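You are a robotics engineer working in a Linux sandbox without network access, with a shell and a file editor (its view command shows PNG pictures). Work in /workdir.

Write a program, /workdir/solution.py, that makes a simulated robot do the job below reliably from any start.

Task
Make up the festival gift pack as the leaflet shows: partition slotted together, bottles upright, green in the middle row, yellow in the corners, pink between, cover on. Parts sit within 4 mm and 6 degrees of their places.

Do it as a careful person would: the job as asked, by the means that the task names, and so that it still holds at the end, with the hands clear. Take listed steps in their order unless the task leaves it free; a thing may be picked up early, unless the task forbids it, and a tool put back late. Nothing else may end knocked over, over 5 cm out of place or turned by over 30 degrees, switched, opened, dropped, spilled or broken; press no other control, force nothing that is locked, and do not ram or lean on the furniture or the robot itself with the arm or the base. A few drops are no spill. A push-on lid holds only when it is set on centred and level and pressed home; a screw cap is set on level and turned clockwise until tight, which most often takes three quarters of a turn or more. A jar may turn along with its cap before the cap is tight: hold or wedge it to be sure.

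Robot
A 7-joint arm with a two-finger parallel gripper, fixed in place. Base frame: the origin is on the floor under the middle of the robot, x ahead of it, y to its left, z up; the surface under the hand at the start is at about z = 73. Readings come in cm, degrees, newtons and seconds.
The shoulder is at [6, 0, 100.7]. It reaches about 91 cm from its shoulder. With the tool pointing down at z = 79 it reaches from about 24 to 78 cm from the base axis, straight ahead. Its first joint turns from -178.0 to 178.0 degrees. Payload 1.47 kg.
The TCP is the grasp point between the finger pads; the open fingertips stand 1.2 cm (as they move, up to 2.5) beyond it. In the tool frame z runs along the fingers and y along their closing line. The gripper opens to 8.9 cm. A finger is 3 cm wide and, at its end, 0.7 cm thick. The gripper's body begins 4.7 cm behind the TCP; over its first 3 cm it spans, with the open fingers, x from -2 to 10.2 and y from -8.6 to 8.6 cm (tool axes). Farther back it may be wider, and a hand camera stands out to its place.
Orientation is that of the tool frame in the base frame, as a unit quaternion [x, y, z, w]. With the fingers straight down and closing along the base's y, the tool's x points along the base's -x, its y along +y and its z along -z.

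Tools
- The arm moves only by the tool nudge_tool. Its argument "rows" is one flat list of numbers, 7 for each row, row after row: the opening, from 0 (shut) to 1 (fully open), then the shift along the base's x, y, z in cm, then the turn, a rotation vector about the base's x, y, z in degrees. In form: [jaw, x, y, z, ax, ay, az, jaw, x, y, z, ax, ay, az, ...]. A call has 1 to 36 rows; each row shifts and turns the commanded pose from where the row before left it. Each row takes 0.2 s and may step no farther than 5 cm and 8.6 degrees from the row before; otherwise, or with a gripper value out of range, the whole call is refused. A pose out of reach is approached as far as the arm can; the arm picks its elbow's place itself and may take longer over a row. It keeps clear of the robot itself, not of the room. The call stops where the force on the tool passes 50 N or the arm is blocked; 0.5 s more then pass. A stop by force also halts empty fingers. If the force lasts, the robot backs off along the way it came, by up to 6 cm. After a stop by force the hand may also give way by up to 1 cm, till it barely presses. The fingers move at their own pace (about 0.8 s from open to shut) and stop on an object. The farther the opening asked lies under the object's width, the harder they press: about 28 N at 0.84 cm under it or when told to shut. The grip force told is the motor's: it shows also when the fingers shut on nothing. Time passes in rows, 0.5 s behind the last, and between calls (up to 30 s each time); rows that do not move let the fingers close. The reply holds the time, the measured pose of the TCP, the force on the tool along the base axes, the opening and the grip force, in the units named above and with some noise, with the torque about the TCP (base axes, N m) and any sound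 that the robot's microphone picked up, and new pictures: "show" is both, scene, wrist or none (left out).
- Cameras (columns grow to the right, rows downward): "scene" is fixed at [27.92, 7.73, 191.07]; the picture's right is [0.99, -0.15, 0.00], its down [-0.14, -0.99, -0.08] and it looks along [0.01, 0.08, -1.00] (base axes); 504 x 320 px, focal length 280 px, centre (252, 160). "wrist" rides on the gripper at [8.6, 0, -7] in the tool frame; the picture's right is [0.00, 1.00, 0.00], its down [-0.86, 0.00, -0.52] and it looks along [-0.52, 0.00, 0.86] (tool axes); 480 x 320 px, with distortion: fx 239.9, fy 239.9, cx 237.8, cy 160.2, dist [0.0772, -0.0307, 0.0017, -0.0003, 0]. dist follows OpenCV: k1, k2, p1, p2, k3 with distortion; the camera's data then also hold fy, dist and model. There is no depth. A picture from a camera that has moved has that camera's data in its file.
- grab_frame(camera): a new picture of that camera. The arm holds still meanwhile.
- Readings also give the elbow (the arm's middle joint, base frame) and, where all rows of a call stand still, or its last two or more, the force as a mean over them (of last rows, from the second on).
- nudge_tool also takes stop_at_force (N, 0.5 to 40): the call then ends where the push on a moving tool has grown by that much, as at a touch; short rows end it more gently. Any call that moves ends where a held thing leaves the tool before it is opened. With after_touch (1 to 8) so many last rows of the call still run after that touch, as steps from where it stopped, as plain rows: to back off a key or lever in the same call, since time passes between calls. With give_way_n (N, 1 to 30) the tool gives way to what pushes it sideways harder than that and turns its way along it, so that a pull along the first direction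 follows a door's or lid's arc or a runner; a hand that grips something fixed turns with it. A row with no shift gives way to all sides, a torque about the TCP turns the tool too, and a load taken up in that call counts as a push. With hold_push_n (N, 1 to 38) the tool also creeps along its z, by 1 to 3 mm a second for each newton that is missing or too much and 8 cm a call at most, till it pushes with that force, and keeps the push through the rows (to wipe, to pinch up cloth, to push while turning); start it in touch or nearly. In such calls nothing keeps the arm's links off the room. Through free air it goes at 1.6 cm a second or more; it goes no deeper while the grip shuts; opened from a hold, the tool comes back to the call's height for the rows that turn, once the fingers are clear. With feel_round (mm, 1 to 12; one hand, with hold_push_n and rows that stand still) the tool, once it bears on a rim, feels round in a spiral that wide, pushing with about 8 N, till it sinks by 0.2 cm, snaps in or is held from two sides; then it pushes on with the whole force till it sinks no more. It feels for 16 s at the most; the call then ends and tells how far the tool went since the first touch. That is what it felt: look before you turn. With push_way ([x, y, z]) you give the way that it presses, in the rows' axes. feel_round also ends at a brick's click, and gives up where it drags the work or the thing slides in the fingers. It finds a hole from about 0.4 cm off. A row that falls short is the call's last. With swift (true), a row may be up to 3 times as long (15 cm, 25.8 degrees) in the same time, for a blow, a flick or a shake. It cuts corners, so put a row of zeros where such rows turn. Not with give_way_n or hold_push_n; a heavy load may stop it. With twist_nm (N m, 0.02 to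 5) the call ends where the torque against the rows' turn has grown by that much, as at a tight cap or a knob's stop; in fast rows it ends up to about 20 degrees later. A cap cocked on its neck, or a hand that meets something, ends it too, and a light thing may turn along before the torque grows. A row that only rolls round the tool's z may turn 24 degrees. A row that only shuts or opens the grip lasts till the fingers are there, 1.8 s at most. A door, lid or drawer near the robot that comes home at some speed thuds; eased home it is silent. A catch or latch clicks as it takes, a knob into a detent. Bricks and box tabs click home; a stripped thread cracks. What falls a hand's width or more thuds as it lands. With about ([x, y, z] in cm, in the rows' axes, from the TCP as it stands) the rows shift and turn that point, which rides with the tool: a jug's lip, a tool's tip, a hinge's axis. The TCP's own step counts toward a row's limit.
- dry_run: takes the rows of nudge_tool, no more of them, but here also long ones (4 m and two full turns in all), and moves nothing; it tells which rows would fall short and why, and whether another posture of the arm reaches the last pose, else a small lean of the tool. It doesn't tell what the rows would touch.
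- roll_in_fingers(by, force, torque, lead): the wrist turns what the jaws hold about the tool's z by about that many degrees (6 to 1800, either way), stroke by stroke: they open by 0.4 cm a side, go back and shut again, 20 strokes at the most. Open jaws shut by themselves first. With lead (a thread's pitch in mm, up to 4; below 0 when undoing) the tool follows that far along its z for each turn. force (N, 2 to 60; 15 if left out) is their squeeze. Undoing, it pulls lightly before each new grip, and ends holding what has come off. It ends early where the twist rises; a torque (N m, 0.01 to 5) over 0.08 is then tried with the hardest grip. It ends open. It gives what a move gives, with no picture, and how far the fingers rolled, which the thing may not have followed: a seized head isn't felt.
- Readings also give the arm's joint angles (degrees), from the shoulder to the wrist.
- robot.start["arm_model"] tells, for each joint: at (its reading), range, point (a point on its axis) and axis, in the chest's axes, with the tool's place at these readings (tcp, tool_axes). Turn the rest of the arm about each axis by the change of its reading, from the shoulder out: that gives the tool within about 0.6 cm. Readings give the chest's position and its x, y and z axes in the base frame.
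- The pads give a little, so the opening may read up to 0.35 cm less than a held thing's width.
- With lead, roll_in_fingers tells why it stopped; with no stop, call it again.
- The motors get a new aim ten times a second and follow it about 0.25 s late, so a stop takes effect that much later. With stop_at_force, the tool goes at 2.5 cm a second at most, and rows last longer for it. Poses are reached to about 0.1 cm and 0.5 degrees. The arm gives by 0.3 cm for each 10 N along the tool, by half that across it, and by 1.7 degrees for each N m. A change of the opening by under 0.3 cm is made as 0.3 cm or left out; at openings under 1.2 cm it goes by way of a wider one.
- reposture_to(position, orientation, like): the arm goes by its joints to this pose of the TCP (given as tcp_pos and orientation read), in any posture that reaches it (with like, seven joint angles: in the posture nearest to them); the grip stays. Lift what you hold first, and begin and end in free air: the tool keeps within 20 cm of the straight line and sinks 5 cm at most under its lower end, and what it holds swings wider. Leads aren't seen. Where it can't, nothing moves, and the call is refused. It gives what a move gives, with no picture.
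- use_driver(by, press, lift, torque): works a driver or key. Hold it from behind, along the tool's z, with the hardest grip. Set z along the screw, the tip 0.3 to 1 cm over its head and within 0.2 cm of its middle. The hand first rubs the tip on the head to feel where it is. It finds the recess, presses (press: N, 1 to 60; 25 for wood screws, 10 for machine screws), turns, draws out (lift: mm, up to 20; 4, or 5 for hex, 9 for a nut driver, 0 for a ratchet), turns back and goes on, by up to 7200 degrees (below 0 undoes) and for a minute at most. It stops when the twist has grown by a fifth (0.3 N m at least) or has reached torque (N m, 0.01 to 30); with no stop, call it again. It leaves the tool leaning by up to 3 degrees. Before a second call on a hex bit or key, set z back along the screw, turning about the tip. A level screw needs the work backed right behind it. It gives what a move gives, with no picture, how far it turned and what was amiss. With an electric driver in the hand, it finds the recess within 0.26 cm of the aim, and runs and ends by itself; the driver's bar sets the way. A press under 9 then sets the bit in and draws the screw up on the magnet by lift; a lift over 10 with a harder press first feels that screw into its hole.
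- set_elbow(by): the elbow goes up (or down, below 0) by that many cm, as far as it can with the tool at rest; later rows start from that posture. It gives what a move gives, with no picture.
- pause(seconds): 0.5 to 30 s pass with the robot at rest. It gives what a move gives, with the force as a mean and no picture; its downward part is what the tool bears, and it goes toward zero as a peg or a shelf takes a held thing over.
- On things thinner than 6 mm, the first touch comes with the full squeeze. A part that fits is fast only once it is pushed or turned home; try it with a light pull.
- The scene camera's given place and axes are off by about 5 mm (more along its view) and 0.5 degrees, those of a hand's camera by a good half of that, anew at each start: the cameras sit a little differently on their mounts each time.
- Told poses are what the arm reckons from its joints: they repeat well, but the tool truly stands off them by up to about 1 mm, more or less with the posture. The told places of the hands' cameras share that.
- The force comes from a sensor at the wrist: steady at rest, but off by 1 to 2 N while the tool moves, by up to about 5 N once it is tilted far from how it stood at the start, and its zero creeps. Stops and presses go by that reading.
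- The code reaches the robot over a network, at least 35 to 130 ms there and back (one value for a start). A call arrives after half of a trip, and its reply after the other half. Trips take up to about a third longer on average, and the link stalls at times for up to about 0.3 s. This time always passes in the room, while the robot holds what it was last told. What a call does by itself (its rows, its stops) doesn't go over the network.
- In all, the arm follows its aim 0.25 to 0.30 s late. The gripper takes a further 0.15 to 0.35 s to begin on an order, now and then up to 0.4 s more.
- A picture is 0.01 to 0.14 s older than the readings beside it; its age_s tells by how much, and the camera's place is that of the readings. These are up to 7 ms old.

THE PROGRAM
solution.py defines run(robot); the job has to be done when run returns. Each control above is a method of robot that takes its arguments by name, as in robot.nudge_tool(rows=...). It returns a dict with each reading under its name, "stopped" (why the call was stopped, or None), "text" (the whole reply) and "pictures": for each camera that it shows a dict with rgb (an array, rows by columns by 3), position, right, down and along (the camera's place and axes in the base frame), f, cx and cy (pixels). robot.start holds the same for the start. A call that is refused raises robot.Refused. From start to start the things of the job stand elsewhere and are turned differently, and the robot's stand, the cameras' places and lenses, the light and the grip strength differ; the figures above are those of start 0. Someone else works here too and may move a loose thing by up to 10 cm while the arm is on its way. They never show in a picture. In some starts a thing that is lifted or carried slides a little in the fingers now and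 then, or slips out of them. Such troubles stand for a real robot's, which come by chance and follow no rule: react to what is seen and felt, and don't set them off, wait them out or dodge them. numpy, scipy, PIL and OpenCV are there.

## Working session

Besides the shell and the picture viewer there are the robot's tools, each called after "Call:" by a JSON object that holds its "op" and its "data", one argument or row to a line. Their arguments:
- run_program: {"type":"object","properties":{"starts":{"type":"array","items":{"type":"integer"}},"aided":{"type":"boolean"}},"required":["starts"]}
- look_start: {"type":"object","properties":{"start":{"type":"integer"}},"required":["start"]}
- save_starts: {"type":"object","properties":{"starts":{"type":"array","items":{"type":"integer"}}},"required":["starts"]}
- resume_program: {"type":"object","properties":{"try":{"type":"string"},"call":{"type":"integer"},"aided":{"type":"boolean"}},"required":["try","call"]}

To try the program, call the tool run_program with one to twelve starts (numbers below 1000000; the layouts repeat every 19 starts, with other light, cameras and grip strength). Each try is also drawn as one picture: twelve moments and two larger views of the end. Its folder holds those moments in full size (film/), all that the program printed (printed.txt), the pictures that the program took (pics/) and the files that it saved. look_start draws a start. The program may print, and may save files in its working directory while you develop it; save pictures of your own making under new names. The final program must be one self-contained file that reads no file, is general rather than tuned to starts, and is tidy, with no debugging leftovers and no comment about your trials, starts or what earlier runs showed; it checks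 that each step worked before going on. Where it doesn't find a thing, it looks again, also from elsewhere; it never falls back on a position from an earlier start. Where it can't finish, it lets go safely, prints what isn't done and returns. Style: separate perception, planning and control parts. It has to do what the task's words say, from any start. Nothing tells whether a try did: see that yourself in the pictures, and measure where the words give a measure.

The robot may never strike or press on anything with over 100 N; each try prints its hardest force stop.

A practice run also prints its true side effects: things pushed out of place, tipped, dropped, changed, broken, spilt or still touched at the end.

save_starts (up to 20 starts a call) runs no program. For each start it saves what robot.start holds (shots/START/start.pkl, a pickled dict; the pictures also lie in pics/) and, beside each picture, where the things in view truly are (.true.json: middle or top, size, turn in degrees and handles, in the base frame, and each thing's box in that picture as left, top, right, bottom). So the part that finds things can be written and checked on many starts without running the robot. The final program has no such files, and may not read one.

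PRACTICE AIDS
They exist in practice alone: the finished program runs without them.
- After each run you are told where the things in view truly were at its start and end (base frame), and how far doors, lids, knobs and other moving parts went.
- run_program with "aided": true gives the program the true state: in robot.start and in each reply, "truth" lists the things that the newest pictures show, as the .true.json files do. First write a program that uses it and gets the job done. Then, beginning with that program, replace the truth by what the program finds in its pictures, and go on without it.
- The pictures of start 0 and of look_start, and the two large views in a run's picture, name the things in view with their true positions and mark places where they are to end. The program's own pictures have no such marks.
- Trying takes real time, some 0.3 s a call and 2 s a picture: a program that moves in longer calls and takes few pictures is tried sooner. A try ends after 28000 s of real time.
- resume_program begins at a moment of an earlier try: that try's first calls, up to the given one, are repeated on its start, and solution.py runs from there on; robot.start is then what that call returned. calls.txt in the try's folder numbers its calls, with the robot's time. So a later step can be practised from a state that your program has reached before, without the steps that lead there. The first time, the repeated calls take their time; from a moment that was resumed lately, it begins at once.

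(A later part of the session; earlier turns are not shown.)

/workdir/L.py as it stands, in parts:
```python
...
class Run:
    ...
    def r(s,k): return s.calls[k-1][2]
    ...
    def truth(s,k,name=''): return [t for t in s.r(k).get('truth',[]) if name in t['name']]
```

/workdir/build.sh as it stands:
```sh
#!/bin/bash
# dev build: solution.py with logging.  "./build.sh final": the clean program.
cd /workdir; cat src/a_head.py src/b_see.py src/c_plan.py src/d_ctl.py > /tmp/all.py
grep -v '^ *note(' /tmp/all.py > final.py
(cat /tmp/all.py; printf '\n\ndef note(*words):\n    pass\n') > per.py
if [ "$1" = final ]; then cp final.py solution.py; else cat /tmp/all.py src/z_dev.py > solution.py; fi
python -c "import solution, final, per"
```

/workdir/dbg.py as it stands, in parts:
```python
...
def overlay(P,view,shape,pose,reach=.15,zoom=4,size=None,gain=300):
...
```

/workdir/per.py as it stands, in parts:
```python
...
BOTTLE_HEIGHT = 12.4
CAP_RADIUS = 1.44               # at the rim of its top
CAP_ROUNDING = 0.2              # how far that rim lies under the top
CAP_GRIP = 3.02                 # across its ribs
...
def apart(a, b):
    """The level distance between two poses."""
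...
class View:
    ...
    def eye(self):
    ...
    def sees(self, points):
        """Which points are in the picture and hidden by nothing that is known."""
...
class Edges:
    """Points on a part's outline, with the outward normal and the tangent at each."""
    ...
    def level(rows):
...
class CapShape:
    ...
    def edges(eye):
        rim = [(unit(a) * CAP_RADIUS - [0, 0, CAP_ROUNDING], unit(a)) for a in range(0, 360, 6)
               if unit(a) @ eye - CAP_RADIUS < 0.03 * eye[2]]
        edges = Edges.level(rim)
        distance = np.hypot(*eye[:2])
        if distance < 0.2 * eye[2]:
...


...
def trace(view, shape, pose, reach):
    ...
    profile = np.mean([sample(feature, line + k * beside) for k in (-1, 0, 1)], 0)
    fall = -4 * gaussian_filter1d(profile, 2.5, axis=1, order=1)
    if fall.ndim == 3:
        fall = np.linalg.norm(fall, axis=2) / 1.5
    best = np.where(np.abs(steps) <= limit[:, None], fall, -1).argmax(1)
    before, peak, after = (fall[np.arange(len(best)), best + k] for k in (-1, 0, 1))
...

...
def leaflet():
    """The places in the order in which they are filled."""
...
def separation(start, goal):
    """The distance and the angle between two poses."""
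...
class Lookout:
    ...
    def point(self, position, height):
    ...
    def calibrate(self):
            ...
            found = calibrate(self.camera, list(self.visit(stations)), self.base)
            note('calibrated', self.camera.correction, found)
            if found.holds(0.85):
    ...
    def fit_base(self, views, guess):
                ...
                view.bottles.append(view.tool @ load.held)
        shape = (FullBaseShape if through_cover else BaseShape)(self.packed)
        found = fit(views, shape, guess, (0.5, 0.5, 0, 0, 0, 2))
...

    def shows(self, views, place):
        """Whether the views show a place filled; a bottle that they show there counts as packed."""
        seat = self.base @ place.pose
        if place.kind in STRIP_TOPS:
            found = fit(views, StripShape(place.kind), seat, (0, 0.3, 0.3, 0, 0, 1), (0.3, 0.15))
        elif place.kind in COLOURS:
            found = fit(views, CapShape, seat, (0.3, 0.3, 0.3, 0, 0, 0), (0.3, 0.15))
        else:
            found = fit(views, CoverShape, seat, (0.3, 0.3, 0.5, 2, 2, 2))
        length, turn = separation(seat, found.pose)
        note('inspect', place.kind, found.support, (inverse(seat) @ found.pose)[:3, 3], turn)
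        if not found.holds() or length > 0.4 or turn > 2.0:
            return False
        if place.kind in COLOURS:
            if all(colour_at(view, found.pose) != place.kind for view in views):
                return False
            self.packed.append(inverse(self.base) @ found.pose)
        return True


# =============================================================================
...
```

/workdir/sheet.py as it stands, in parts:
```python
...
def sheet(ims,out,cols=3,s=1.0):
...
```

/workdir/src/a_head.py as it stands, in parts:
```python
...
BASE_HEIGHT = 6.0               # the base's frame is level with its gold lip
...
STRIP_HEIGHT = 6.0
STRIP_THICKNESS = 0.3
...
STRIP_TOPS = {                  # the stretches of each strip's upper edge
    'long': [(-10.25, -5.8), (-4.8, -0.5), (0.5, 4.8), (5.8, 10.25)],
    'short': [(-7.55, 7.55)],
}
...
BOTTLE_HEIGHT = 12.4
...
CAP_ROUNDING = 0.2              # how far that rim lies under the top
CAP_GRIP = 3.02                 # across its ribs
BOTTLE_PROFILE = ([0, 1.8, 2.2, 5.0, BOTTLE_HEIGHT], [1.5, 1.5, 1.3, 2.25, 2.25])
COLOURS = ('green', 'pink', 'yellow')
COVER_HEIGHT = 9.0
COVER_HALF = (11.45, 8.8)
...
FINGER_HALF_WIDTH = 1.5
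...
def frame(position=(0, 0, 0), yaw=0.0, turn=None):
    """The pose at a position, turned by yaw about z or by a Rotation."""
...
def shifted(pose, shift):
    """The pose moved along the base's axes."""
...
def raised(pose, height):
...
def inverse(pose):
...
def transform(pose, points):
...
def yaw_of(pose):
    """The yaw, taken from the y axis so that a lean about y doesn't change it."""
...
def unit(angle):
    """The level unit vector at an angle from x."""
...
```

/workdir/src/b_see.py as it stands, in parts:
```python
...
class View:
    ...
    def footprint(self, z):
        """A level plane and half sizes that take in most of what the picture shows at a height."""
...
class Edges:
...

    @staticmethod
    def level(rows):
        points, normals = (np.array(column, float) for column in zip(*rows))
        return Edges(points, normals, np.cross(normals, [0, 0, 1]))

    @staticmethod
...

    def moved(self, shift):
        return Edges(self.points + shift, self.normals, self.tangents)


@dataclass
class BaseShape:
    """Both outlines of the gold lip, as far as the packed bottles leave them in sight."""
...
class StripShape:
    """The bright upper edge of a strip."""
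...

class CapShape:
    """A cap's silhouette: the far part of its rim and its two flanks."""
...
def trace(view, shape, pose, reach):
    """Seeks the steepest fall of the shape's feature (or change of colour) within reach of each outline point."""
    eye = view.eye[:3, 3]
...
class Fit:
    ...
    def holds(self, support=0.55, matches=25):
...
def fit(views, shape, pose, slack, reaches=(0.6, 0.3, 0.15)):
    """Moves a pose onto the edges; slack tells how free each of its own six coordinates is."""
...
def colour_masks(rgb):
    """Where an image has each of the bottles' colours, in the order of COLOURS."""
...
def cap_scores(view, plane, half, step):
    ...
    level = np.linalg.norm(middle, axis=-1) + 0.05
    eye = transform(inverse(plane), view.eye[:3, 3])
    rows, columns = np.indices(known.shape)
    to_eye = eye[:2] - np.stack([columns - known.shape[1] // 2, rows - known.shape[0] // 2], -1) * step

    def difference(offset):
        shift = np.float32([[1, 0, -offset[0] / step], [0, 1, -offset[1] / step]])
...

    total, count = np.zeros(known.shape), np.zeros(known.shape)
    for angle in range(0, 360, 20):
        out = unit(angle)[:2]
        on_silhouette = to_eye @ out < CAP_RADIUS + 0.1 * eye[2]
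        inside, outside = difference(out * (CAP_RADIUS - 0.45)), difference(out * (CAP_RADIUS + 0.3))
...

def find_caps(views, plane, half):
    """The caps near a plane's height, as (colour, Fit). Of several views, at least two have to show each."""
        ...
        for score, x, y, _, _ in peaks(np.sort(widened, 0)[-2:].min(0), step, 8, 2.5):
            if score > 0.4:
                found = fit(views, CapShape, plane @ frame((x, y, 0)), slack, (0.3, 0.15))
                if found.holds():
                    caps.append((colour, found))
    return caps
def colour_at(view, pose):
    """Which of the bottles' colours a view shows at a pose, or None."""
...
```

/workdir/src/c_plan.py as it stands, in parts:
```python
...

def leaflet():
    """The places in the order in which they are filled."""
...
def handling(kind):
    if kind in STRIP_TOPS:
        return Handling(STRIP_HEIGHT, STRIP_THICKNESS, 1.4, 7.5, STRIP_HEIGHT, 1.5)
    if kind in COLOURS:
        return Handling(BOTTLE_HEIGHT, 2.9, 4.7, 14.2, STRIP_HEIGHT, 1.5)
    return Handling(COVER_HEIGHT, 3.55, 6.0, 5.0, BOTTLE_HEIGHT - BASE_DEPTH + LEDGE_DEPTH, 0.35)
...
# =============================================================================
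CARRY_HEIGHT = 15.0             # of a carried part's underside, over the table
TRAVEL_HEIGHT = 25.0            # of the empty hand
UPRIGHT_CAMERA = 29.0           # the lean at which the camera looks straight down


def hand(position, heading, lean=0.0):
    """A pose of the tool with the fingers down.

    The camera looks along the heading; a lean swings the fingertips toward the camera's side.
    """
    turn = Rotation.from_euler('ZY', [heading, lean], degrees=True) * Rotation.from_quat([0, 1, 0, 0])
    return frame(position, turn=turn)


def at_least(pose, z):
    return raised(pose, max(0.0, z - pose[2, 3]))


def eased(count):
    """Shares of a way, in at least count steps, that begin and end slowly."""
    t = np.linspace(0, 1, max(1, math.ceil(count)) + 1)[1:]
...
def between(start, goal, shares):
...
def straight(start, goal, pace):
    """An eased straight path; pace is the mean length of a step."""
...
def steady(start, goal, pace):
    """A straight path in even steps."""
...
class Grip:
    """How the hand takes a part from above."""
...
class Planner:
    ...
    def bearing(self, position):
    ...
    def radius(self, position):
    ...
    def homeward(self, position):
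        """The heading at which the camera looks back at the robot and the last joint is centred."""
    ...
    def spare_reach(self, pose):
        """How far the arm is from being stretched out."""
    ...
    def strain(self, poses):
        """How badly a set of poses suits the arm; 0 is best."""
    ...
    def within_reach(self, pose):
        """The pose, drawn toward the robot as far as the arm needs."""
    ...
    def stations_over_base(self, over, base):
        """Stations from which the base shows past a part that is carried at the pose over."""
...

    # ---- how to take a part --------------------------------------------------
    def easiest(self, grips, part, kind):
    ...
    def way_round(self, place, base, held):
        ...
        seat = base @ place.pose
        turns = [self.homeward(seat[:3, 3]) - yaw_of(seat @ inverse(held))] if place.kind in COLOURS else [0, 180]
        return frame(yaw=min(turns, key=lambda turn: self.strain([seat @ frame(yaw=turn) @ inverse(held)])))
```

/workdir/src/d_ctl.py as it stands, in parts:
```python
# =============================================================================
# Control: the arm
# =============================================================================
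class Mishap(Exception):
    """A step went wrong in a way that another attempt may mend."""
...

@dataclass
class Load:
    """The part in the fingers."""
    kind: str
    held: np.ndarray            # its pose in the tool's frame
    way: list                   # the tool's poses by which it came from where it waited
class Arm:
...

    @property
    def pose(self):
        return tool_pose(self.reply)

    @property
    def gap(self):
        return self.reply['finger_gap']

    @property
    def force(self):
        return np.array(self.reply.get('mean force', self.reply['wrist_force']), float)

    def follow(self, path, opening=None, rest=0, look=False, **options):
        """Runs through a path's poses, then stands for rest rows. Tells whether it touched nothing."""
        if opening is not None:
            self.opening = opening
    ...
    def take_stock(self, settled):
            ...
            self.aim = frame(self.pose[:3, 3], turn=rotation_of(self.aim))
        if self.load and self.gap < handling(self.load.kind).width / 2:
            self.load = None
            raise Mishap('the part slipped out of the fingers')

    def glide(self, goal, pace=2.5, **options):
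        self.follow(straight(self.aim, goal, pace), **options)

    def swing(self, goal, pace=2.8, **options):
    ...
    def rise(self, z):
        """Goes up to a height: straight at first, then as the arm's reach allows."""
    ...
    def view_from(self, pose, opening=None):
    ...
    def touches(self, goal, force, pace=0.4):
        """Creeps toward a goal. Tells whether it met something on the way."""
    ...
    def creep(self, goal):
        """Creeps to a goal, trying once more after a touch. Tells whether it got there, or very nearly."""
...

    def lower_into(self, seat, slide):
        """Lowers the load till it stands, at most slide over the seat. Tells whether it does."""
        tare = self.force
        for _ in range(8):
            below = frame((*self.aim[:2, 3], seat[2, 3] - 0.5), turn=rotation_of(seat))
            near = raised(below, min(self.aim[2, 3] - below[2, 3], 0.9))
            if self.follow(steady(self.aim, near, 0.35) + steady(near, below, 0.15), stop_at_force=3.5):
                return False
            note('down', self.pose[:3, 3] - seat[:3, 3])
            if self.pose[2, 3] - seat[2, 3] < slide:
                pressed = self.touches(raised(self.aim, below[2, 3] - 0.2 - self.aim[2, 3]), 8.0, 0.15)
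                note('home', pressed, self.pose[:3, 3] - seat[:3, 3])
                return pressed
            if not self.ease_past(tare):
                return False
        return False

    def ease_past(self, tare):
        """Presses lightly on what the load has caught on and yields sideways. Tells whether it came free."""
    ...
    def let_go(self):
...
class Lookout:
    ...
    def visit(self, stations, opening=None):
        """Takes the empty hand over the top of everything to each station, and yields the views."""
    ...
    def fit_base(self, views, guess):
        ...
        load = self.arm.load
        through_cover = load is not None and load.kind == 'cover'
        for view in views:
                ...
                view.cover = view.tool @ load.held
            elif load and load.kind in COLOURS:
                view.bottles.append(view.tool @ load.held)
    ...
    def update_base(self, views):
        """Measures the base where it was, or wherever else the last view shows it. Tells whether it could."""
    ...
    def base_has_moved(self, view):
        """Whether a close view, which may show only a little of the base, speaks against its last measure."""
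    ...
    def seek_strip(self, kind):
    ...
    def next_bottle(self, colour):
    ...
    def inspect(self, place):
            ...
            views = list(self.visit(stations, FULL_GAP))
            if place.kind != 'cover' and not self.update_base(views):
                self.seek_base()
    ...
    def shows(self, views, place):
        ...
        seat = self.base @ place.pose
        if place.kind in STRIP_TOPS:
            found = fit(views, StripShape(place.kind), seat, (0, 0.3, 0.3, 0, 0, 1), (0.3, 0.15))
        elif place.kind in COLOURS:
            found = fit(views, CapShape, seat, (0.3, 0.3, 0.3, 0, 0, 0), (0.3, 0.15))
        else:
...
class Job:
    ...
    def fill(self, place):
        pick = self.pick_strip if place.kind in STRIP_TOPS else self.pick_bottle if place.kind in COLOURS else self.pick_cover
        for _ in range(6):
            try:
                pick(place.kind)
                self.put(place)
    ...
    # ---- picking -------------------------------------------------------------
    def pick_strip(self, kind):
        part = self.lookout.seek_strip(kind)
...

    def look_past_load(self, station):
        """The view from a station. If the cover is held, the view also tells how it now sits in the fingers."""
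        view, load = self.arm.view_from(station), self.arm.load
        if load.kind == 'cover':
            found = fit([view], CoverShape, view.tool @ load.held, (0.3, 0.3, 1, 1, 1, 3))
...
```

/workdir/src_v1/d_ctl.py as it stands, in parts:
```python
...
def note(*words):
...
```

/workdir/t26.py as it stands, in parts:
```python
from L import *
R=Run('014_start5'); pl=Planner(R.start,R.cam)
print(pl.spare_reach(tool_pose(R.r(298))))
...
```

View /workdir/v/a.png

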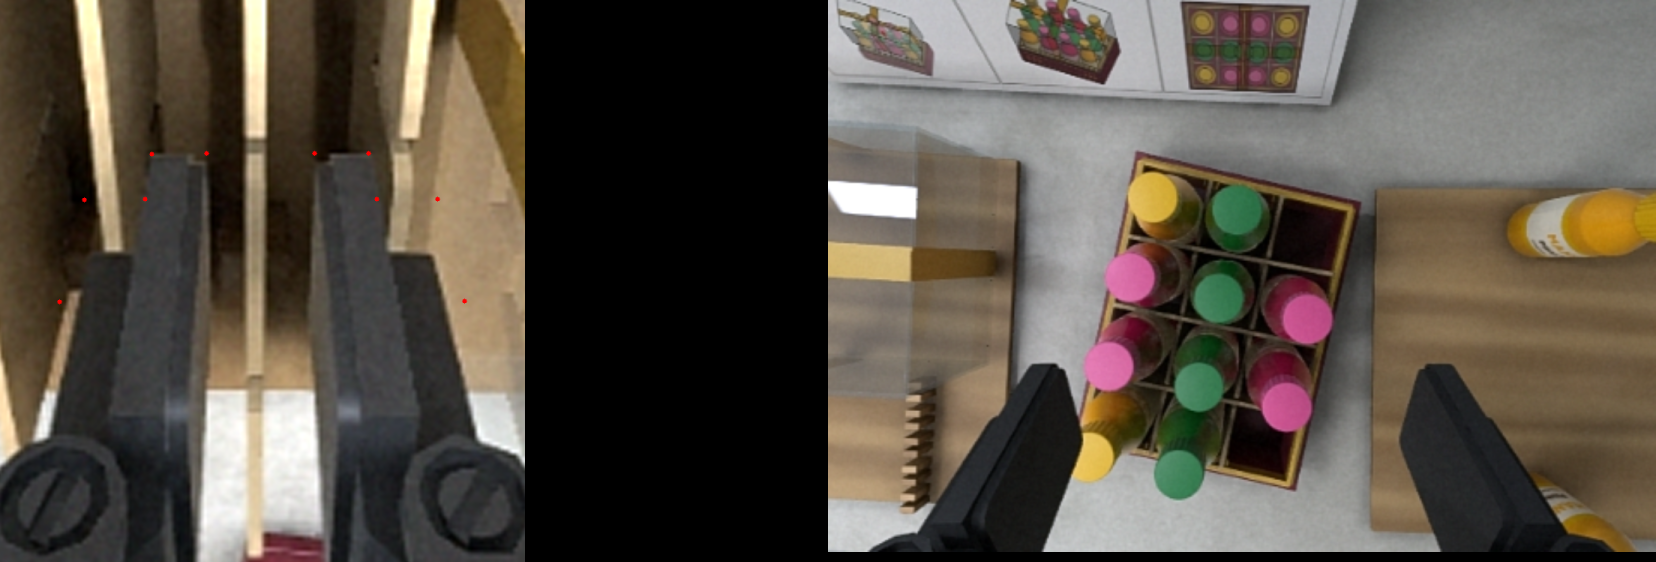

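```bash
cd /workdir && grep -h " inspect " runs/014_start{0,3}/log.txt | cut -c1-60 | paste - - - | head -16; python - <<'E'
p='src/c_plan.py'; s=open(p).read()
s=s.replace("STRIP_THICKNESS, 1.4, 7.5,","STRIP_THICKNESS, 0.95, 7.5,").replace("2.9, 4.7, 14.2,","2.9, 3.8, 14.2,")
old=s[s.index("    # ---- how to take a part"):]
new='''    # ---- how to take a part and put it down ----------------------------------
    def way_round(self, place, base, held):
        """The turn about the upright with which a held part goes into its place most easily, and the strain."""
        over = raised(base @ place.pose, place.drop)
        turns = [self.homeward(over[:3, 3]) - yaw_of(over @ inverse(held))] if place.kind in COLOURS else [0, 180]
        return min((self.strain([over @ frame(yaw=turn) @ inverse(held)]), turn) for turn in turns)[::-1]

    def easiest(self, grips, part, place, base):
        def cost(grip):
            pose = grip.pose(part)
            return (0.15 * abs(grip.lean) + self.strain([pose, raised(pose, place.handling.lift)])
                    + self.way_round(place, base, inverse(pose) @ part)[1])
        return min(grips, key=cost)

    def strip_grip(self, part, place, base, cover):
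        """Next to the cover's wall, the fingers go less deep and keep to the far side."""
        beside = transform(inverse(cover), part[:3, 3])[1]
        depth, aside = (1.15, 0.15) if abs(beside) - COVER_HALF[1] < 3.2 else (1.7, 0.0)
        return self.easiest([Grip(yaw_of(part) + turn, lean, depth, cover[:3, 1] * math.copysign(aside, beside))
                             for turn in (0, 180) for lean in range(-24, 25, 8)], part, place, base)

    def bottle_grip(self, part, place, base):
        return self.easiest([Grip(self.homeward(part[:3, 3]), lean, 1.9) for lean in range(0, 31, 6)], part, place, base)

    def cover_grip(self, part, place, base):
        """The fingers meet two of the knob's ten lobes and stay just off the top."""
        return self.easiest([Grip(yaw_of(part) + turn, lean, -0.3 - FINGER_HALF_WIDTH * math.sin(math.radians(lean)))
                             for turn in range(0, 360, 36) for lean in range(0, 37, 6)], part, place, base)

    def way_out(self, grip, part, place, base):
        """The corners of the way from a grip up to the carrying height, and in to the base's distance."""
        start = grip.pose(part)
        lifted = raised(shifted(start, grip.aside), place.handling.lift)
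        clear = self.within_reach(at_least(lifted, start[2, 3] + (base @ place.pose)[2, 3] + place.drop - part[2, 3]))
        position = clear[:3, 3]
        inward = max(0.0, self.radius(position) - self.radius(base[:3, 3]) - 2)
        return [start, lifted, clear, shifted(clear, -inward * unit(self.bearing(position)))]


'''
s=s.replace(old,new)
# handling table first, then places
a=s.index("@dataclass\nclass Place:"); b=s.index("@dataclass\nclass Handling:"); c=s.index("# =============================================================================\n# Planning: poses")
place=s[a:b]
hand='''CARRY_HEIGHT = 15.0             # of a carried part's underside, over the table


@dataclass
class Handling:
    """What the hand has to know of a kind of part."""
    height: float
    width: float                # between the shut fingers
    opening: float              # to take it and to let it go, clear of its neighbours
    lift: float                 # how far it has to rise straight up from where it waits
    entry: float                # how far over its seat it can first touch the pack
    slide: float                # how far it may have slid down in the fingers unseen


STRIP = Handling(STRIP_HEIGHT, STRIP_THICKNESS, opening=0.95, lift=7.5, entry=6.0, slide=1.5)
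BOTTLE = Handling(BOTTLE_HEIGHT, 2.9, opening=3.8, lift=14.2, entry=6.0, slide=1.5)
COVER = Handling(COVER_HEIGHT, 3.55, opening=6.0, lift=5.0, entry=8.2, slide=0.35)


'''
place=place[:place.index("    @property")]+'''    @property
    def handling(self):
        return STRIP if self.kind in STRIP_TOPS else BOTTLE if self.kind in COLOURS else COVER

    @property
    def name(self):
        return self.kind + (' strip' if self.handling is STRIP else ' bottle' if self.handling is BOTTLE else '')

    @property
    def drop(self):
        """From the carrying height down to the seat."""
        return CARRY_HEIGHT + self.handling.height - BASE_HEIGHT - self.pose[2, 3]


'''+place[place.index("def leaflet"):]
s=s[:a]+hand+place+s[c:].replace("CARRY_HEIGHT = 15.0             # of a carried part's underside, over the table\n","").replace("# of the empty hand","# of the empty hand, over the table")
open(p,'w').write(s)

p='src/d_ctl.py'; s=open(p).read()
s=s.replace('''    kind: str
    held: np.ndarray ''','''    handling: Handling
    held: np.ndarray ''')
s=s.replace("handling(self.load.kind)","self.load.handling")
s=s.replace("load is not None and load.kind == 'cover'","load is not None and load.handling is COVER").replace("elif load and load.kind in COLOURS:","elif load and load.handling is BOTTLE:").replace("if load.kind == 'cover':","if load.handling is COVER:")
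s=s.replace('''            raise Mishap('the part slipped out of the fingers')
''','''            raise Mishap('the part slipped out of the fingers')
        if length > 1.5 and not self.reply['stopped']:
            raise Mishap('the arm fell short of its aim')
''')
old=s[s.index("    def lower_into("):s.index("    def ease_past(")]
new='''    def lower_into(self, seat, slide):
        """Lowers the load till it stands, at most slide over the seat, and presses it home. Tells whether it could."""
        tare, below = self.force, raised(seat, -0.5)
        for _ in range(8):
            top = at_least(below, self.aim[2, 3])
            near = raised(below, min(top[2, 3] - below[2, 3], 0.9))
            if self.follow([top] + steady(top, near, 0.35) + steady(near, below, 0.15), stop_at_force=3.5):
                return False
            note('down', self.pose[:3, 3] - seat[:3, 3])
            if self.pose[2, 3] - seat[2, 3] < slide:
                return self.touches(raised(below, -0.2), 8.0, 0.15)
            if not self.ease_past(tare):
                return False
            below[:2, 3] = self.aim[:2, 3]
        return False

'''
s=s.replace(old,new)
s=s.replace("        pick = self.pick_strip if place.kind in STRIP_TOPS else self.pick_bottle if place.kind in COLOURS else self.pick_cover\n",
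"        pick = self.pick_strip if place.handling is STRIP else self.pick_bottle if place.handling is BOTTLE else self.pick_cover\n").replace("pick(place.kind)","pick(place)")
old=s[s.index("    def pick_strip(self, kind):"):s.index("    def look_past_load")]
new='''    def pick_strip(self, place):
        part = self.lookout.seek_strip(place.kind)
        grip = self.planner.strip_grip(part, place, self.lookout.base, self.lookout.cover)
        hover = raised(shifted(grip.pose(part), grip.aside), 5.6 if any(grip.aside) else 3.2)
        view = self.arm.view_from(hover, STRIP.opening)
        found = fit([view], StripShape(place.kind), part, (0, 0.3, 0, 0, 0, 0), (0.3, 0.15))
        note('strip hover', grip.lean, found)
        if not found.holds(0.5):
            raise Mishap('the strip is no longer where it was')
        self.take(found.pose, grip, place)

    def pick_bottle(self, place):
        part = self.lookout.next_bottle(place.kind)
        grip = self.planner.bottle_grip(part, place, self.lookout.base)
        stations = [shifted(grip.pose(part), 5 * unit(grip.heading) + [0, 0, 11]), raised(grip.pose(part), 3.9)]
        views = list(self.lookout.visit(stations, BOTTLE.opening))
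        found = fit(views, CapShape, part, (0.5, 0.5, 0.5, 0, 0, 0), (0.4, 0.2, 0.1))
        note('cap', grip.lean, found)
        if not found.holds() or colour_at(views[-1], found.pose) != place.kind:
            raise Mishap('the bottle is no longer where it was')
        self.take(found.pose, grip, place)

    def pick_cover(self, place):
        part = self.lookout.seek_cover()
        grip = self.planner.cover_grip(part, place, self.lookout.base)
        view = self.arm.view_from(raised(grip.pose(part), 4.5), COVER.opening)
        found = fit([view], CoverShape, part, (0.3, 0.3, 0.3, 0, 0, 1))
        note('cover hover', grip.lean, found)
        if not found.holds():
            raise Mishap('the cover is no longer where it was')
        self.take(found.pose, grip, place)

    def take(self, part, grip, place):
        """Shuts the fingers on a part from just above it, and lifts it to the carrying height."""
        arm, handling = self.arm, place.handling
        way = self.planner.way_out(grip, part, place, self.lookout.base)
        if not arm.creep(shifted(way[0], grip.aside)):
            raise Mishap('the fingers met something on their way down')
        arm.follow(between(arm.aim, way[0], (0.3, 0.7, 1)), 0.0, rest=3)
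        note('gripped', arm.gap, (inverse(arm.pose) @ part)[:3, 3])
        if not 0.5 * handling.width < arm.gap < 1.1 * handling.width + 0.2:
            arm.follow([arm.aim], handling.opening, rest=3)
            raise Mishap('the fingers did not get hold of the part')
        held = inverse(arm.pose) @ part
        held[1, 3] = 0.0        # the fingers centre what they hold
        arm.load = Load(handling, held, way)
        arm.follow([pose for start, end, pace in zip(way, way[1:], (1.2, 2.0, 2.0)) for pose in straight(start, end, pace)])

    # ---- placing -------------------------------------------------------------
    def put(self, place):
        """Sets the load into its place; where it jams, the base is measured anew and the aim varied."""
        arm, lookout = self.arm, self.lookout
        turn, _ = self.planner.way_round(place, lookout.base, arm.load.held)

        def seat(x=0.0, y=0.0):
            return lookout.base @ place.pose @ frame((x, y, 0), turn) @ inverse(arm.load.held)

        for offset in ((0, 0), (0, 0), (0.13, 0), (-0.13, 0), (0, 0.15), (0, -0.15)):
            stations = self.planner.stations_over_base(raised(seat(), place.drop), lookout.base)
            if not any(lookout.update_base([self.look_past_load(station)]) for station in stations):
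                raise Mishap('the base is no longer where it was')
            over, entry = raised(seat(*offset), place.drop), raised(seat(*offset), place.handling.entry + 1.6)
            arm.follow(self.planner.swing(arm.aim, over, 2.0) + straight(over, entry, 2.0), rest=2, look=True)
            note('over', (arm.pose - entry)[:3, 3], self.planner.spare_reach(over))
            if not lookout.base_has_moved(arm.view()) and arm.lower_into(seat(*offset), place.handling.slide):
                note('home', True, (arm.pose - seat())[:3, 3])
                arm.let_go()
                return
            note('AGAIN')
            arm.rise(over[2, 3])
        raise Mishap('the part does not go into its place')

'''
s=s.replace(old,new)
s=s.replace("if place.kind != 'cover' and not","if place.handling is not COVER and not").replace("        if place.kind in STRIP_TOPS:\n","        if place.handling is STRIP:\n").replace("elif place.kind in COLOURS:","elif place.handling is BOTTLE:").replace("        if place.kind in COLOURS:\n","        if place.handling is BOTTLE:\n")
open(p,'w').write(s)
p='src/c_plan.py'; s=open(p).read()
s=s.replace("if place.kind in COLOURS else [0, 180]","if place.handling is BOTTLE else [0, 180]")
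open(p,'w').write(s)
E
./build.sh; grep -n "handling(" src/*.py
```

```text
#31 inspect long 1.00 [ 0.   -0.02 -0.06] 0.17	#48 inspect long 1.00 [0.   0.   0.01] 0.00	#65 inspect short 1.00 [ 0.   -0.1  -0.08] 0.19
#82 inspect short 1.00 [ 0.   -0.08 -0.01] 0.20	#99 inspect short 1.00 [ 0.   -0.1  -0.03] 0.30	#119 inspect green 0.62 [0.01 0.08 0.21] 0.00
#134 inspect green 0.66 [ 0.01 -0.02  0.22] 0.00	#149 inspect green 0.73 [-0.03  0.02  0.06] 0.00	#164 inspect green 0.73 [ 0.16 -0.14  0.36] 0.00
#167 inspect green 0.74 [ 0.09 -0.19  0.15] 0.00	#182 inspect pink 0.66 [0.06 0.1  0.11] 0.00	#197 inspect pink 0.71 [ 0.02 -0.07  0.05] 0.00
#212 inspect pink 0.79 [0.07 0.05 0.09] 0.00	#227 inspect pink 0.94 [-0.06  0.09  0.07] 0.00	#242 inspect yellow 0.89 [-0.   -0.02  0.03] 0.00
#257 inspect yellow 0.61 [ 0.05 -0.05  0.05] 0.00	#272 inspect yellow 0.92 [0.01 0.06 0.1 ] 0.00	#287 inspect yellow 0.66 [ 0.07 -0.05  0.08] 0.00
#302 inspect cover 1.00 [-0.07  0.06  0.08] 0.09	#31 inspect long 1.00 [-0.   -0.02 -0.13] 0.03	#48 inspect long 1.00 [-0.    0.03 -0.06] 0.17
#65 inspect short 0.99 [ 0.   -0.09 -0.07] 0.15	#82 inspect short 1.00 [ 0.   -0.04 -0.04] 0.20	#99 inspect short 0.99 [ 0.   -0.   -0.13] 0.21
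#120 inspect green 0.60 [-0.04 -0.24  0.34] 0.00	#123 inspect green 0.55 [ 0.04 -0.16  0.08] 0.00	#138 inspect green 0.79 [-0.02  0.03  0.11] 0.00
#153 inspect green 0.62 [-0.05 -0.08  0.57] 0.00	#156 inspect green 0.68 [-0.14  0.09  0.2 ] 0.00	#171 inspect green 0.74 [ 0.03 -0.05  0.21] 0.00
#186 inspect pink 0.89 [0.03 0.08 0.06] 0.00	#201 inspect pink 0.87 [0.01 0.03 0.1 ] 0.00	#216 inspect pink 0.96 [-0.02  0.13  0.03] 0.00
#231 inspect pink 0.94 [ 0.13  0.1  -0.  ] 0.00	#246 inspect yellow 0.89 [0.02 0.06 0.03] 0.00	#256 inspect yellow 0.33 [ 0.14 -0.02 -0.1 ] 0.00
#259 inspect yellow 0.53 [-0.07 -0.19 -0.25] 0.00	#273 inspect yellow 0.29 [-0.17  0.01  0.28] 0.00	#276 inspect yellow 0.50 [-0.05 -0.18 -0.27] 0.00
#295 inspect yellow 0.90 [-0.06 -0.02  0.02] 0.00	#310 inspect yellow 0.78 [ 0.04 -0.    0.07] 0.00	#325 inspect yellow 0.96 [-0.11  0.14  0.05] 0.00
#340 inspect cover 0.99 [ 0.07  0.01 -0.04] 0.20		
src/c_plan.py:30:    def handling(self):
```

```bash
cd /workdir && cat > t27.py <<'E'
from L import *
def parse(l):
    m=re.search(r'\[\[(.*?)\] yaw (\S+)',l); return frame(np.array(m.group(1).split(),float),float(m.group(2)))
ims=[]
for name,ks in (('014_start3',{120:5,153:7,256:14}),('014_start0',{164:8,257:14,182:9})):
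    R=Run(name)
    for k,i in ks.items():
        b=parse([l for l in R.log if l.startswith(f'#{k} base')][-1]); seat=b@leaflet()[i].pose
        vs=[R.view(k-1),R.view(k)]; f=fit(vs,CapShape,seat,(.3,.3,.3,0,0,0),(.3,.15))
        ims+=[overlay(P,v,CapShape,f.pose,zoom=5,size=300,gain=400) for v in vs]
sheet(ims,'v/a.png',6,1)
E
python t27.py
```

```text
(no output)
```

View /workdir/v/a.png

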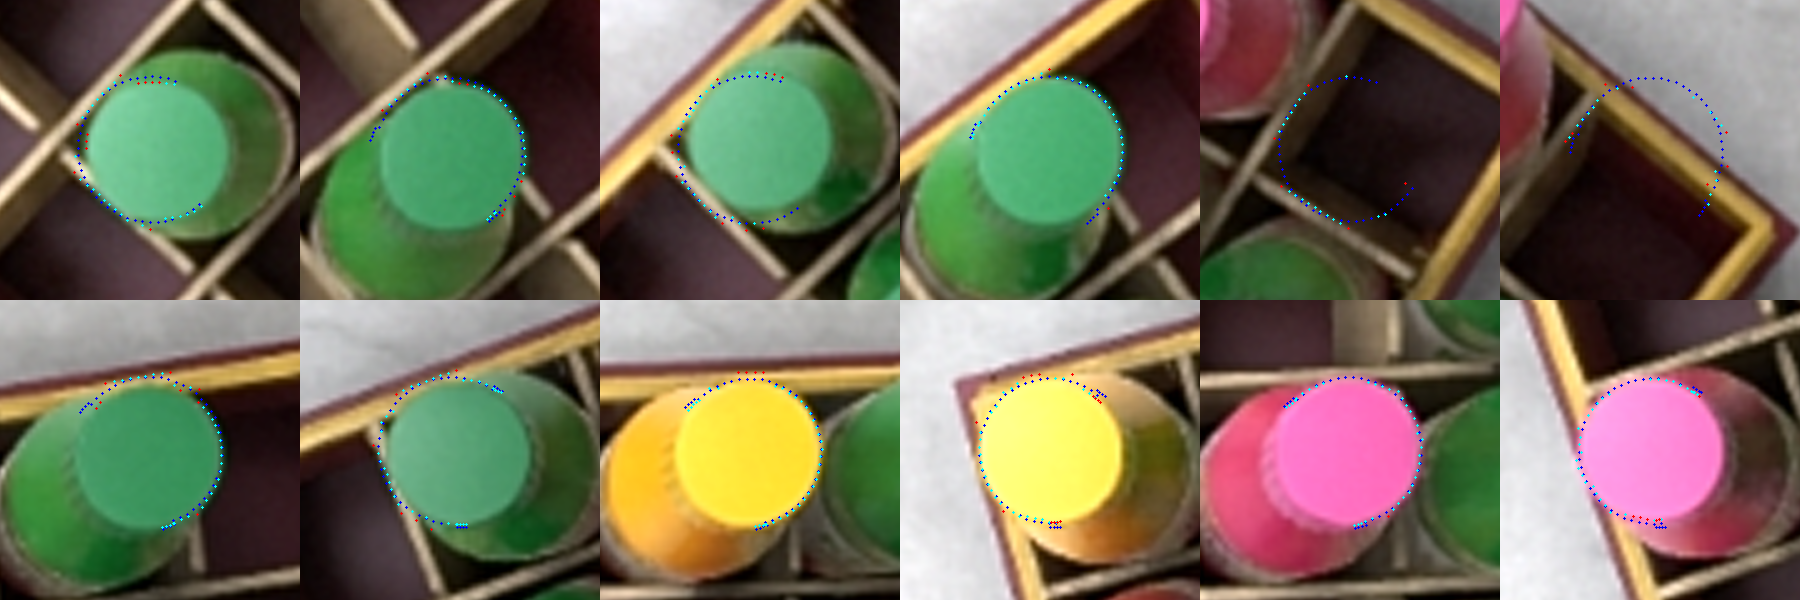

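```bash
cd /workdir && cat > t28.py <<'E'
import sys,importlib,types
from L import *
src=open('per.py').read()
def variant(sat,full,r=1.44,rd=.2):
    s=src
    if sat:
        s=s.replace('''    fall = -4 * gaussian_filter1d(profile, 2.5, axis=1, order=1)
    if fall.ndim == 3:
        fall = np.linalg.norm(fall, axis=2) / 1.5
''',f'''    if profile.ndim == 3:
        inside = profile[:, :4].mean(1, keepdims=True)
        change = np.linalg.norm(profile - inside, axis=2) / (np.linalg.norm(inside, axis=2) + 0.05)
        profile = -{sat} * np.tanh(change / {sat})
    fall = -4 * gaussian_filter1d(profile, 2.5, axis=1, order=1)
''')
    if full:
        s=s.replace("               if unit(a) @ eye - CAP_RADIUS < 0.03 * eye[2]]\n        edges = Edges.level(rim)\n","]\n        return Edges.level(rim)\n")
    s=s.replace("CAP_RADIUS = 1.44",f"CAP_RADIUS = {r}").replace("CAP_ROUNDING = 0.2",f"CAP_ROUNDING = {rd}")
    m=types.ModuleType('m'); sys.modules['m']=m; exec(s,m.__dict__); return m
def parse(l):
    m=re.search(r'\[\[(.*?)\] yaw (\S+)',l); return frame(np.array(m.group(1).split(),float),float(m.group(2)))
cases={'hover':[],'insp':[],'empty':[]}
for name in ('014_start0','014_start3','014_start5'):
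    R=Run(name); zt=[parse(l.replace(l[l.index('['):l.index('[[')],'')) for l in R.log if 'calibrated' in l][0][2,3]+7.2
    for l in R.log:
        if not l.startswith('#'): continue
        k=int(l.split()[0][1:]); w=l.split()
        if w[1]=='cap':
            p=parse(l); t=min(R.truth(k,'bottle'),key=lambda t:np.hypot(*(np.array(t['centre'])-p[:3,3])[:2])); q=frame((*t['centre'][:2],zt))
            if apart(p,q)<.5: cases['hover'].append((name,[R.view(k-1),R.view(k)],q))
        if w[1]=='inspect' and w[2] in COLOURS:
            b=parse([x for x in R.log if x.startswith(f'#{k} base')][-1]); vs=[R.view(k-1),R.view(k)]
            for pl in leaflet()[5:17]:
                seat=b@pl.pose
                if not all(v.sees(seat[None,:3,3])[0] for v in vs): continue
                tr=[t for t in R.truth(k,'bottle') if np.hypot(*(np.array(t['centre'])-seat[:3,3])[:2])<1]
                if tr and np.random.rand()<.3: cases['insp'].append((name,vs,frame((*tr[0]['centre'][:2],zt))))
                elif not tr and len(R.r(k)['truth'])<16: cases['empty'].append((name,vs,seat))
print({k:len(v) for k,v in cases.items()})
for var in eval(sys.argv[1]):
    m=variant(*var); out=[]
    for key,cs in cases.items():
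        rng=np.random.default_rng(0); E=[];S=[];N=[]
        for name,vs,q in cs[:70]:
            f=m.fit(vs,m.CapShape,shifted(q,rng.normal(0,.1,3)*[1,1,.3]),(.5,.5,.5,0,0,0),(.4,.2,.1) if key=='hover' else (.3,.15)); E.append(f.pose[:3,3]-q[:3,3]); S.append(f.support); N.append(name)
        E=np.array(E).reshape(-1,3); N=np.array(N)
        if key=='empty': out.append(f"empty max {max(S or [0]):.2f}"); continue
        z=E[:,2].mean()
        for n in set(N): E[N==n]-=np.median(E[N==n],0)
        out.append(f"{key} sd {E.std(0).round(3)} max {np.abs(E).max(0)} z {z:.2f} sup min {min(S):.2f} med {np.median(S):.2f}")
    print(var,' | '.join(out))
E
python t28.py "[(0,0),(.15,0),(.3,0),(.15,1,1.42,0),(.3,1,1.42,0),(.3,1,1.38,0),(0,1,1.42,0)]"
```

```text
{'hover': 33, 'insp': 84, 'empty': 0}
(0, 0) hover sd [0.04 0.03 0.03] max [0.08 0.07 0.08] z 0.05 sup min 0.71 med 0.87 | insp sd [0.04 0.04 0.06] max [0.09 0.15 0.19] z 0.09 sup min 0.55 med 0.83 | empty max 0.00
(0.15, 0) hover sd [0.05 0.04 0.06] max [0.12 0.09 0.17] z 0.03 sup min 0.58 med 0.70 | insp sd [0.06 0.07 0.15] max [0.18 0.28 0.55] z -0.19 sup min 0.43 med 0.73 | empty max 0.00
(0.3, 0) hover sd [0.04 0.04 0.05] max [0.1  0.07 0.14] z 0.03 sup min 0.72 med 0.83 | insp sd [0.04 0.05 0.07] max [0.19 0.15 0.27] z -0.06 sup min 0.56 med 0.81 | empty max 0.00
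(0.15, 1, 1.42, 0) hover sd [0.04 0.04 0.05] max [0.07 0.09 0.18] z -0.21 sup min 0.55 med 0.77 | insp sd [0.06 0.06 0.08] max [0.16 0.17 0.26] z -0.30 sup min 0.50 med 0.80 | empty max 0.00
(0.3, 1, 1.42, 0) hover sd [0.04 0.04 0.04] max [0.07 0.08 0.17] z -0.15 sup min 0.74 med 0.87 | insp sd [0.04 0.04 0.06] max [0.07 0.08 0.11] z -0.18 sup min 0.76 med 0.97 | empty max 0.00
(0.3, 1, 1.38, 0) hover sd [0.04 0.04 0.04] max [0.07 0.07 0.12] z -0.06 sup min 0.73 med 0.81 | insp sd [0.03 0.03 0.06] max [0.08 0.09 0.15] z -0.07 sup min 0.73 med 0.95 | empty max 0.00
(0, 1, 1.42, 0) hover sd [0.04 0.04 0.03] max [0.07 0.06 0.09] z -0.11 sup min 0.71 med 0.87 | insp sd [0.03 0.03 0.06] max [0.07 0.09 0.17] z -0.06 sup min 0.70 med 0.92 | empty max 0.00
```

```bash
cd /workdir && sed -i 's/rng.normal(0,.1,3)/rng.normal(0,.17,3)/; s/np.random.rand()<.3/len(cases["insp"])<400/; s/cs\[:70\]/cs[::2]/' t28.py && python t28.py "[(0,0),(0,1,1.39,0),(.3,1,1.36,0),(.5,1,1.38,0),(.5,1,1.41,0.1)]"
```

```text
{'hover': 33, 'insp': 253, 'empty': 0}
(0, 0) hover sd [0.04 0.03 0.03] max [0.08 0.06 0.08] z 0.05 sup min 0.71 med 0.88 | insp sd [0.1  0.07 0.16] max [0.58 0.49 0.75] z 0.10 sup min 0.25 med 0.82 | empty max 0.00
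(0, 1, 1.39, 0) hover sd [0.03 0.03 0.04] max [0.08 0.07 0.11] z -0.03 sup min 0.58 med 0.75 | insp sd [0.09 0.06 0.14] max [0.52 0.5  1.  ] z 0.03 sup min 0.24 med 0.86 | empty max 0.00
(0.3, 1, 1.36, 0) hover sd [0.03 0.03 0.04] max [0.08 0.07 0.08] z -0.00 sup min 0.63 med 0.72 | insp sd [0.06 0.06 0.12] max [0.49 0.5  0.88] z -0.00 sup min 0.24 med 0.86 | empty max 0.00
(0.5, 1, 1.38, 0) hover sd [0.03 0.03 0.04] max [0.08 0.07 0.08] z -0.03 sup min 0.61 med 0.77 | insp sd [0.07 0.06 0.11] max [0.53 0.51 0.8 ] z 0.00 sup min 0.25 med 0.87 | empty max 0.00
(0.5, 1, 1.41, 0.1) hover sd [0.03 0.03 0.04] max [0.08 0.07 0.08] z -0.00 sup min 0.73 med 0.82 | insp sd [0.07 0.05 0.09] max [0.54 0.42 0.68] z 0.00 sup min 0.27 med 0.94 | empty max 0.00
```

```bash
cd /workdir && python - <<'E'
p='src/b_see.py'; s=open(p).read()
s=s.replace('''    fall = -4 * gaussian_filter1d(profile, 2.5, axis=1, order=1)
    if fall.ndim == 3:
        fall = np.linalg.norm(fall, axis=2) / 1.5
''','''    if profile.ndim == 3:
        inside = profile[:, :4].mean(1, keepdims=True)
        change = np.linalg.norm(profile - inside, axis=2) / (np.linalg.norm(inside, axis=2) + 0.05)
        profile = -0.5 * np.tanh(change / 0.5)
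    fall = -4 * gaussian_filter1d(profile, 2.5, axis=1, order=1)
''')
s=s.replace('"""Seeks the steepest fall of the shape\'s feature (or change of colour) within reach of each outline point."""','"""Seeks, within reach of each outline point, where the shape\'s feature falls off or its own colour ends."""')
old=s[s.index("class CapShape:"):s.index("@dataclass\nclass Trace:")]
new='''@dataclass
class CapShape:
    """The rim of a cap's top, or those of several caps."""
    centres: tuple = ((0, 0, 0),)

    @staticmethod
    def feature(rgb):
        return rgb

    def edges(self, eye):
        return Edges.level([(centre + CAP_RADIUS * unit(angle) - [0, 0, CAP_ROUNDING], unit(angle))
                            for centre in self.centres for angle in range(0, 360, 6)])


'''
s=s.replace(old,new)
s=s.replace('''    @staticmethod
    def joined(parts):
        return Edges(*(np.vstack(column) for column in zip(*((e.points, e.normals, e.tangents) for e in parts))))

''','').replace('''
    def moved(self, shift):
        return Edges(self.points + shift, self.normals, self.tangents)
''','')
s=s.replace("fit(views, CapShape, plane","fit(views, CapShape(), plane")
open(p,'w').write(s)
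p='src/a_head.py'; s=open(p).read()
s=s.replace("CAP_RADIUS = 1.44 ","CAP_RADIUS = 1.41 ").replace("CAP_ROUNDING = 0.2 ","CAP_ROUNDING = 0.1 ").replace("CAP_GRIP = 3.02                 # across its ribs\n","")
open(p,'w').write(s)
p='src/d_ctl.py'; s=open(p).read()
s=s.replace("shape = (FullBaseShape if through_cover else BaseShape)(self.packed)","shape = CapShape([cap[:3, 3] for cap in self.packed]) if through_cover else BaseShape(self.packed)")
s=s.replace("fit(views, CapShape, part","fit(views, CapShape(), part")
old=s[s.index("    def shows(self"):s.index("# =============================================================================\n# Control: the job")]
new='''    def shows(self, views, place):
        """Whether the views show a place filled; a bottle that they show there counts as packed."""
        seat = self.base @ place.pose
        if place.handling is STRIP:
            fits = [fit(views, StripShape(place.kind), seat, (0, 0.3, 0.3, 0, 0, 1), (0.3, 0.15))]
        elif place.handling is BOTTLE:
            fits = [found for colour, found in find_caps(views, seat, (4, 4)) if colour == place.kind]
        else:
            fits = [fit(views, CoverShape, seat, (0.3, 0.3, 0.5, 2, 2, 2))]
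        for found in fits:
            length, turn = separation(seat, found.pose)
            note('inspect', place.kind, found.support, (inverse(seat) @ found.pose)[:3, 3], turn)
            if found.holds() and length < 0.4 and turn < 2.0:
                if place.handling is BOTTLE:
                    self.packed.append(inverse(self.base) @ found.pose)
                return True
        return False


'''
s=s.replace(old,new)
open(p,'w').write(s)
E
./build.sh; cat > t29.py <<'E'
import sys,types
from L import *
src=open('per.py').read()
def variant(full):
    s=src
    if full: s=s.replace("on_silhouette = to_eye @ out < CAP_RADIUS + 0.1 * eye[2]","on_silhouette = 1")
    s=s.replace("caps.append((colour, found))","found.score = score; caps.append((colour, found))")
    m=types.ModuleType('m'); sys.modules['m']=m; exec(s,m.__dict__); return m
def parse(l):
    m=re.search(r'\[\[(.*?)\] yaw (\S+)',l); return frame(np.array(m.group(1).split(),float),float(m.group(2)))
col={'khus':'green','rose':'pink','mango':'yellow'}
for full in (0,1):
  m=variant(full); st={'insp':[],'census':[],'survey':[]}; fp={k:0 for k in st}; miss={k:0 for k in st}
  for name in ('014_start0','014_start3','014_start5'):
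    R=Run(name); zt=[parse(l.replace(l[l.index('['):l.index('[[')],'')) for l in R.log if 'calibrated' in l][0][2,3]+7.2
    jobs=[('survey',[R.view(k)],k,*R.view(k).footprint(zt)) for k in R.pics[:3]]
    for l in R.log:
        if not l.startswith('#'): continue
        k=int(l.split()[0][1:]); w=l.split()
        if w[1]=='bottles':
            c=np.median([t['centre'] for t in R.start['truth'] if 'bottle' in t['name']],0); jobs.append(('census',[R.view(j) for j in (k-2,k-1,k)],k,frame((*c[:2],zt)),(32,32)))
        if w[1]=='inspect' and w[2] in COLOURS:
            b=parse([x for x in R.log if x.startswith(f'#{k} base')][-1]); jobs.append(('insp',[R.view(k-1),R.view(k)],k,frame((*b[:2,3],zt)),(16,16)))
    for key,vs,k,plane,half in jobs:
        caps=m.find_caps(vs,plane,half); T={(col[t['name'].split()[0]],*t['centre'][:2]) for j in range(k-len(vs)+1,k+1) for t in R.truth(j,'bottle')}
        for c,x,y in T:
            ring=np.array([[x,y,zt]+2.2*unit(a) for a in range(0,360,45)])
            if sum(v.sees(ring).all() for v in vs)<min(2,len(vs)) or np.abs(transform(inverse(plane),(x,y,zt))[:2]/np.subtract(half,3)).max()>1: continue
            hit=[f for cc,f in caps if cc==c and np.hypot(*(f.pose[:2,3]-(x,y)))<(.4 if len(vs)>1 else 1.2)]
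            if hit: st[key].append((hit[0].score,hit[0].support,abs(hit[0].pose[2,3]-zt)))
            else: miss[key]+=1
        for cc,f in caps:
            if not any(np.hypot(*(f.pose[:2,3]-(x,y)))<1.2 for c,x,y in T) and len(R.r(k)['truth'])<16: fp[key]+=1
  for key,a in st.items(): a=np.array(a); print(full,key,len(a),'miss',miss[key],'fp',fp[key],'score',np.percentile(a[:,0],[0,5,50]),'sup',np.percentile(a[:,1],[0,5,50]),'dz',np.percentile(a[:,2],[50,95,100]))
E
python t29.py
```

```text
0 insp 194 miss 0 fp 0 score [0.87 0.92 0.99] sup [0.74 0.82 0.94] dz [0.04 0.12 0.18]
0 census 80 miss 0 fp 0 score [0.94 0.95 1.  ] sup [0.77 0.8  0.93] dz [0.05 0.22 0.34]
0 survey 31 miss 0 fp 0 score [0.96 0.97 1.  ] sup [0.6  0.69 0.94] dz [0. 0. 0.]
1 insp 194 miss 0 fp 0 score [0.91 0.92 0.99] sup [0.74 0.81 0.94] dz [0.04 0.12 0.18]
1 census 80 miss 0 fp 0 score [0.87 0.92 0.99] sup [0.76 0.79 0.93] dz [0.05 0.21 0.45]
1 survey 31 miss 0 fp 0 score [0.86 0.91 0.99] sup [0.58 0.71 0.94] dz [0. 0. 0.]
```

```bash
cd /workdir && python - <<'E'
p='src/b_see.py'; s=open(p).read()
old=s[s.index("    eye = transform(inverse(plane), view.eye[:3, 3])\n    rows, columns"):s.index("    def difference(offset)")]
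s=s.replace(old,"\n")
old=s[s.index("    total, count = np.zeros(known.shape)"):s.index("def find_caps(")]
new='''    def evidence(out):
        inside, outside = difference(out * (CAP_RADIUS - 0.42)), difference(out * (CAP_RADIUS + 0.33))
        return np.clip(outside / 0.15, 0, 1) - np.clip(inside / 0.2 - 0.4, 0, 1)

    whole = cv2.erode(known.astype(np.uint8), np.ones((2 * size, 2 * size), np.uint8))
    return np.mean([evidence(unit(angle)) for angle in range(0, 360, 20)], 0) * whole * colour_masks(middle)


'''
s=s.replace(old,new).replace("            if score > 0.4:\n                found = fit(views, CapShape()","            if score > 0.6:\n                found = fit(views, CapShape()")
open(p,'w').write(s)
E
./build.sh; sed -i 's/for full in (0,1)/for full in (0,)/' t29.py; python t29.py
```

```text
0 insp 194 miss 0 fp 0 score [0.9  0.92 0.99] sup [0.76 0.81 0.94] dz [0.04 0.12 0.18]
0 census 80 miss 0 fp 0 score [0.9  0.93 0.98] sup [0.74 0.79 0.93] dz [0.05 0.21 0.43]
0 survey 31 miss 0 fp 0 score [0.87 0.91 0.98] sup [0.61 0.71 0.94] dz [0. 0. 0.]
```

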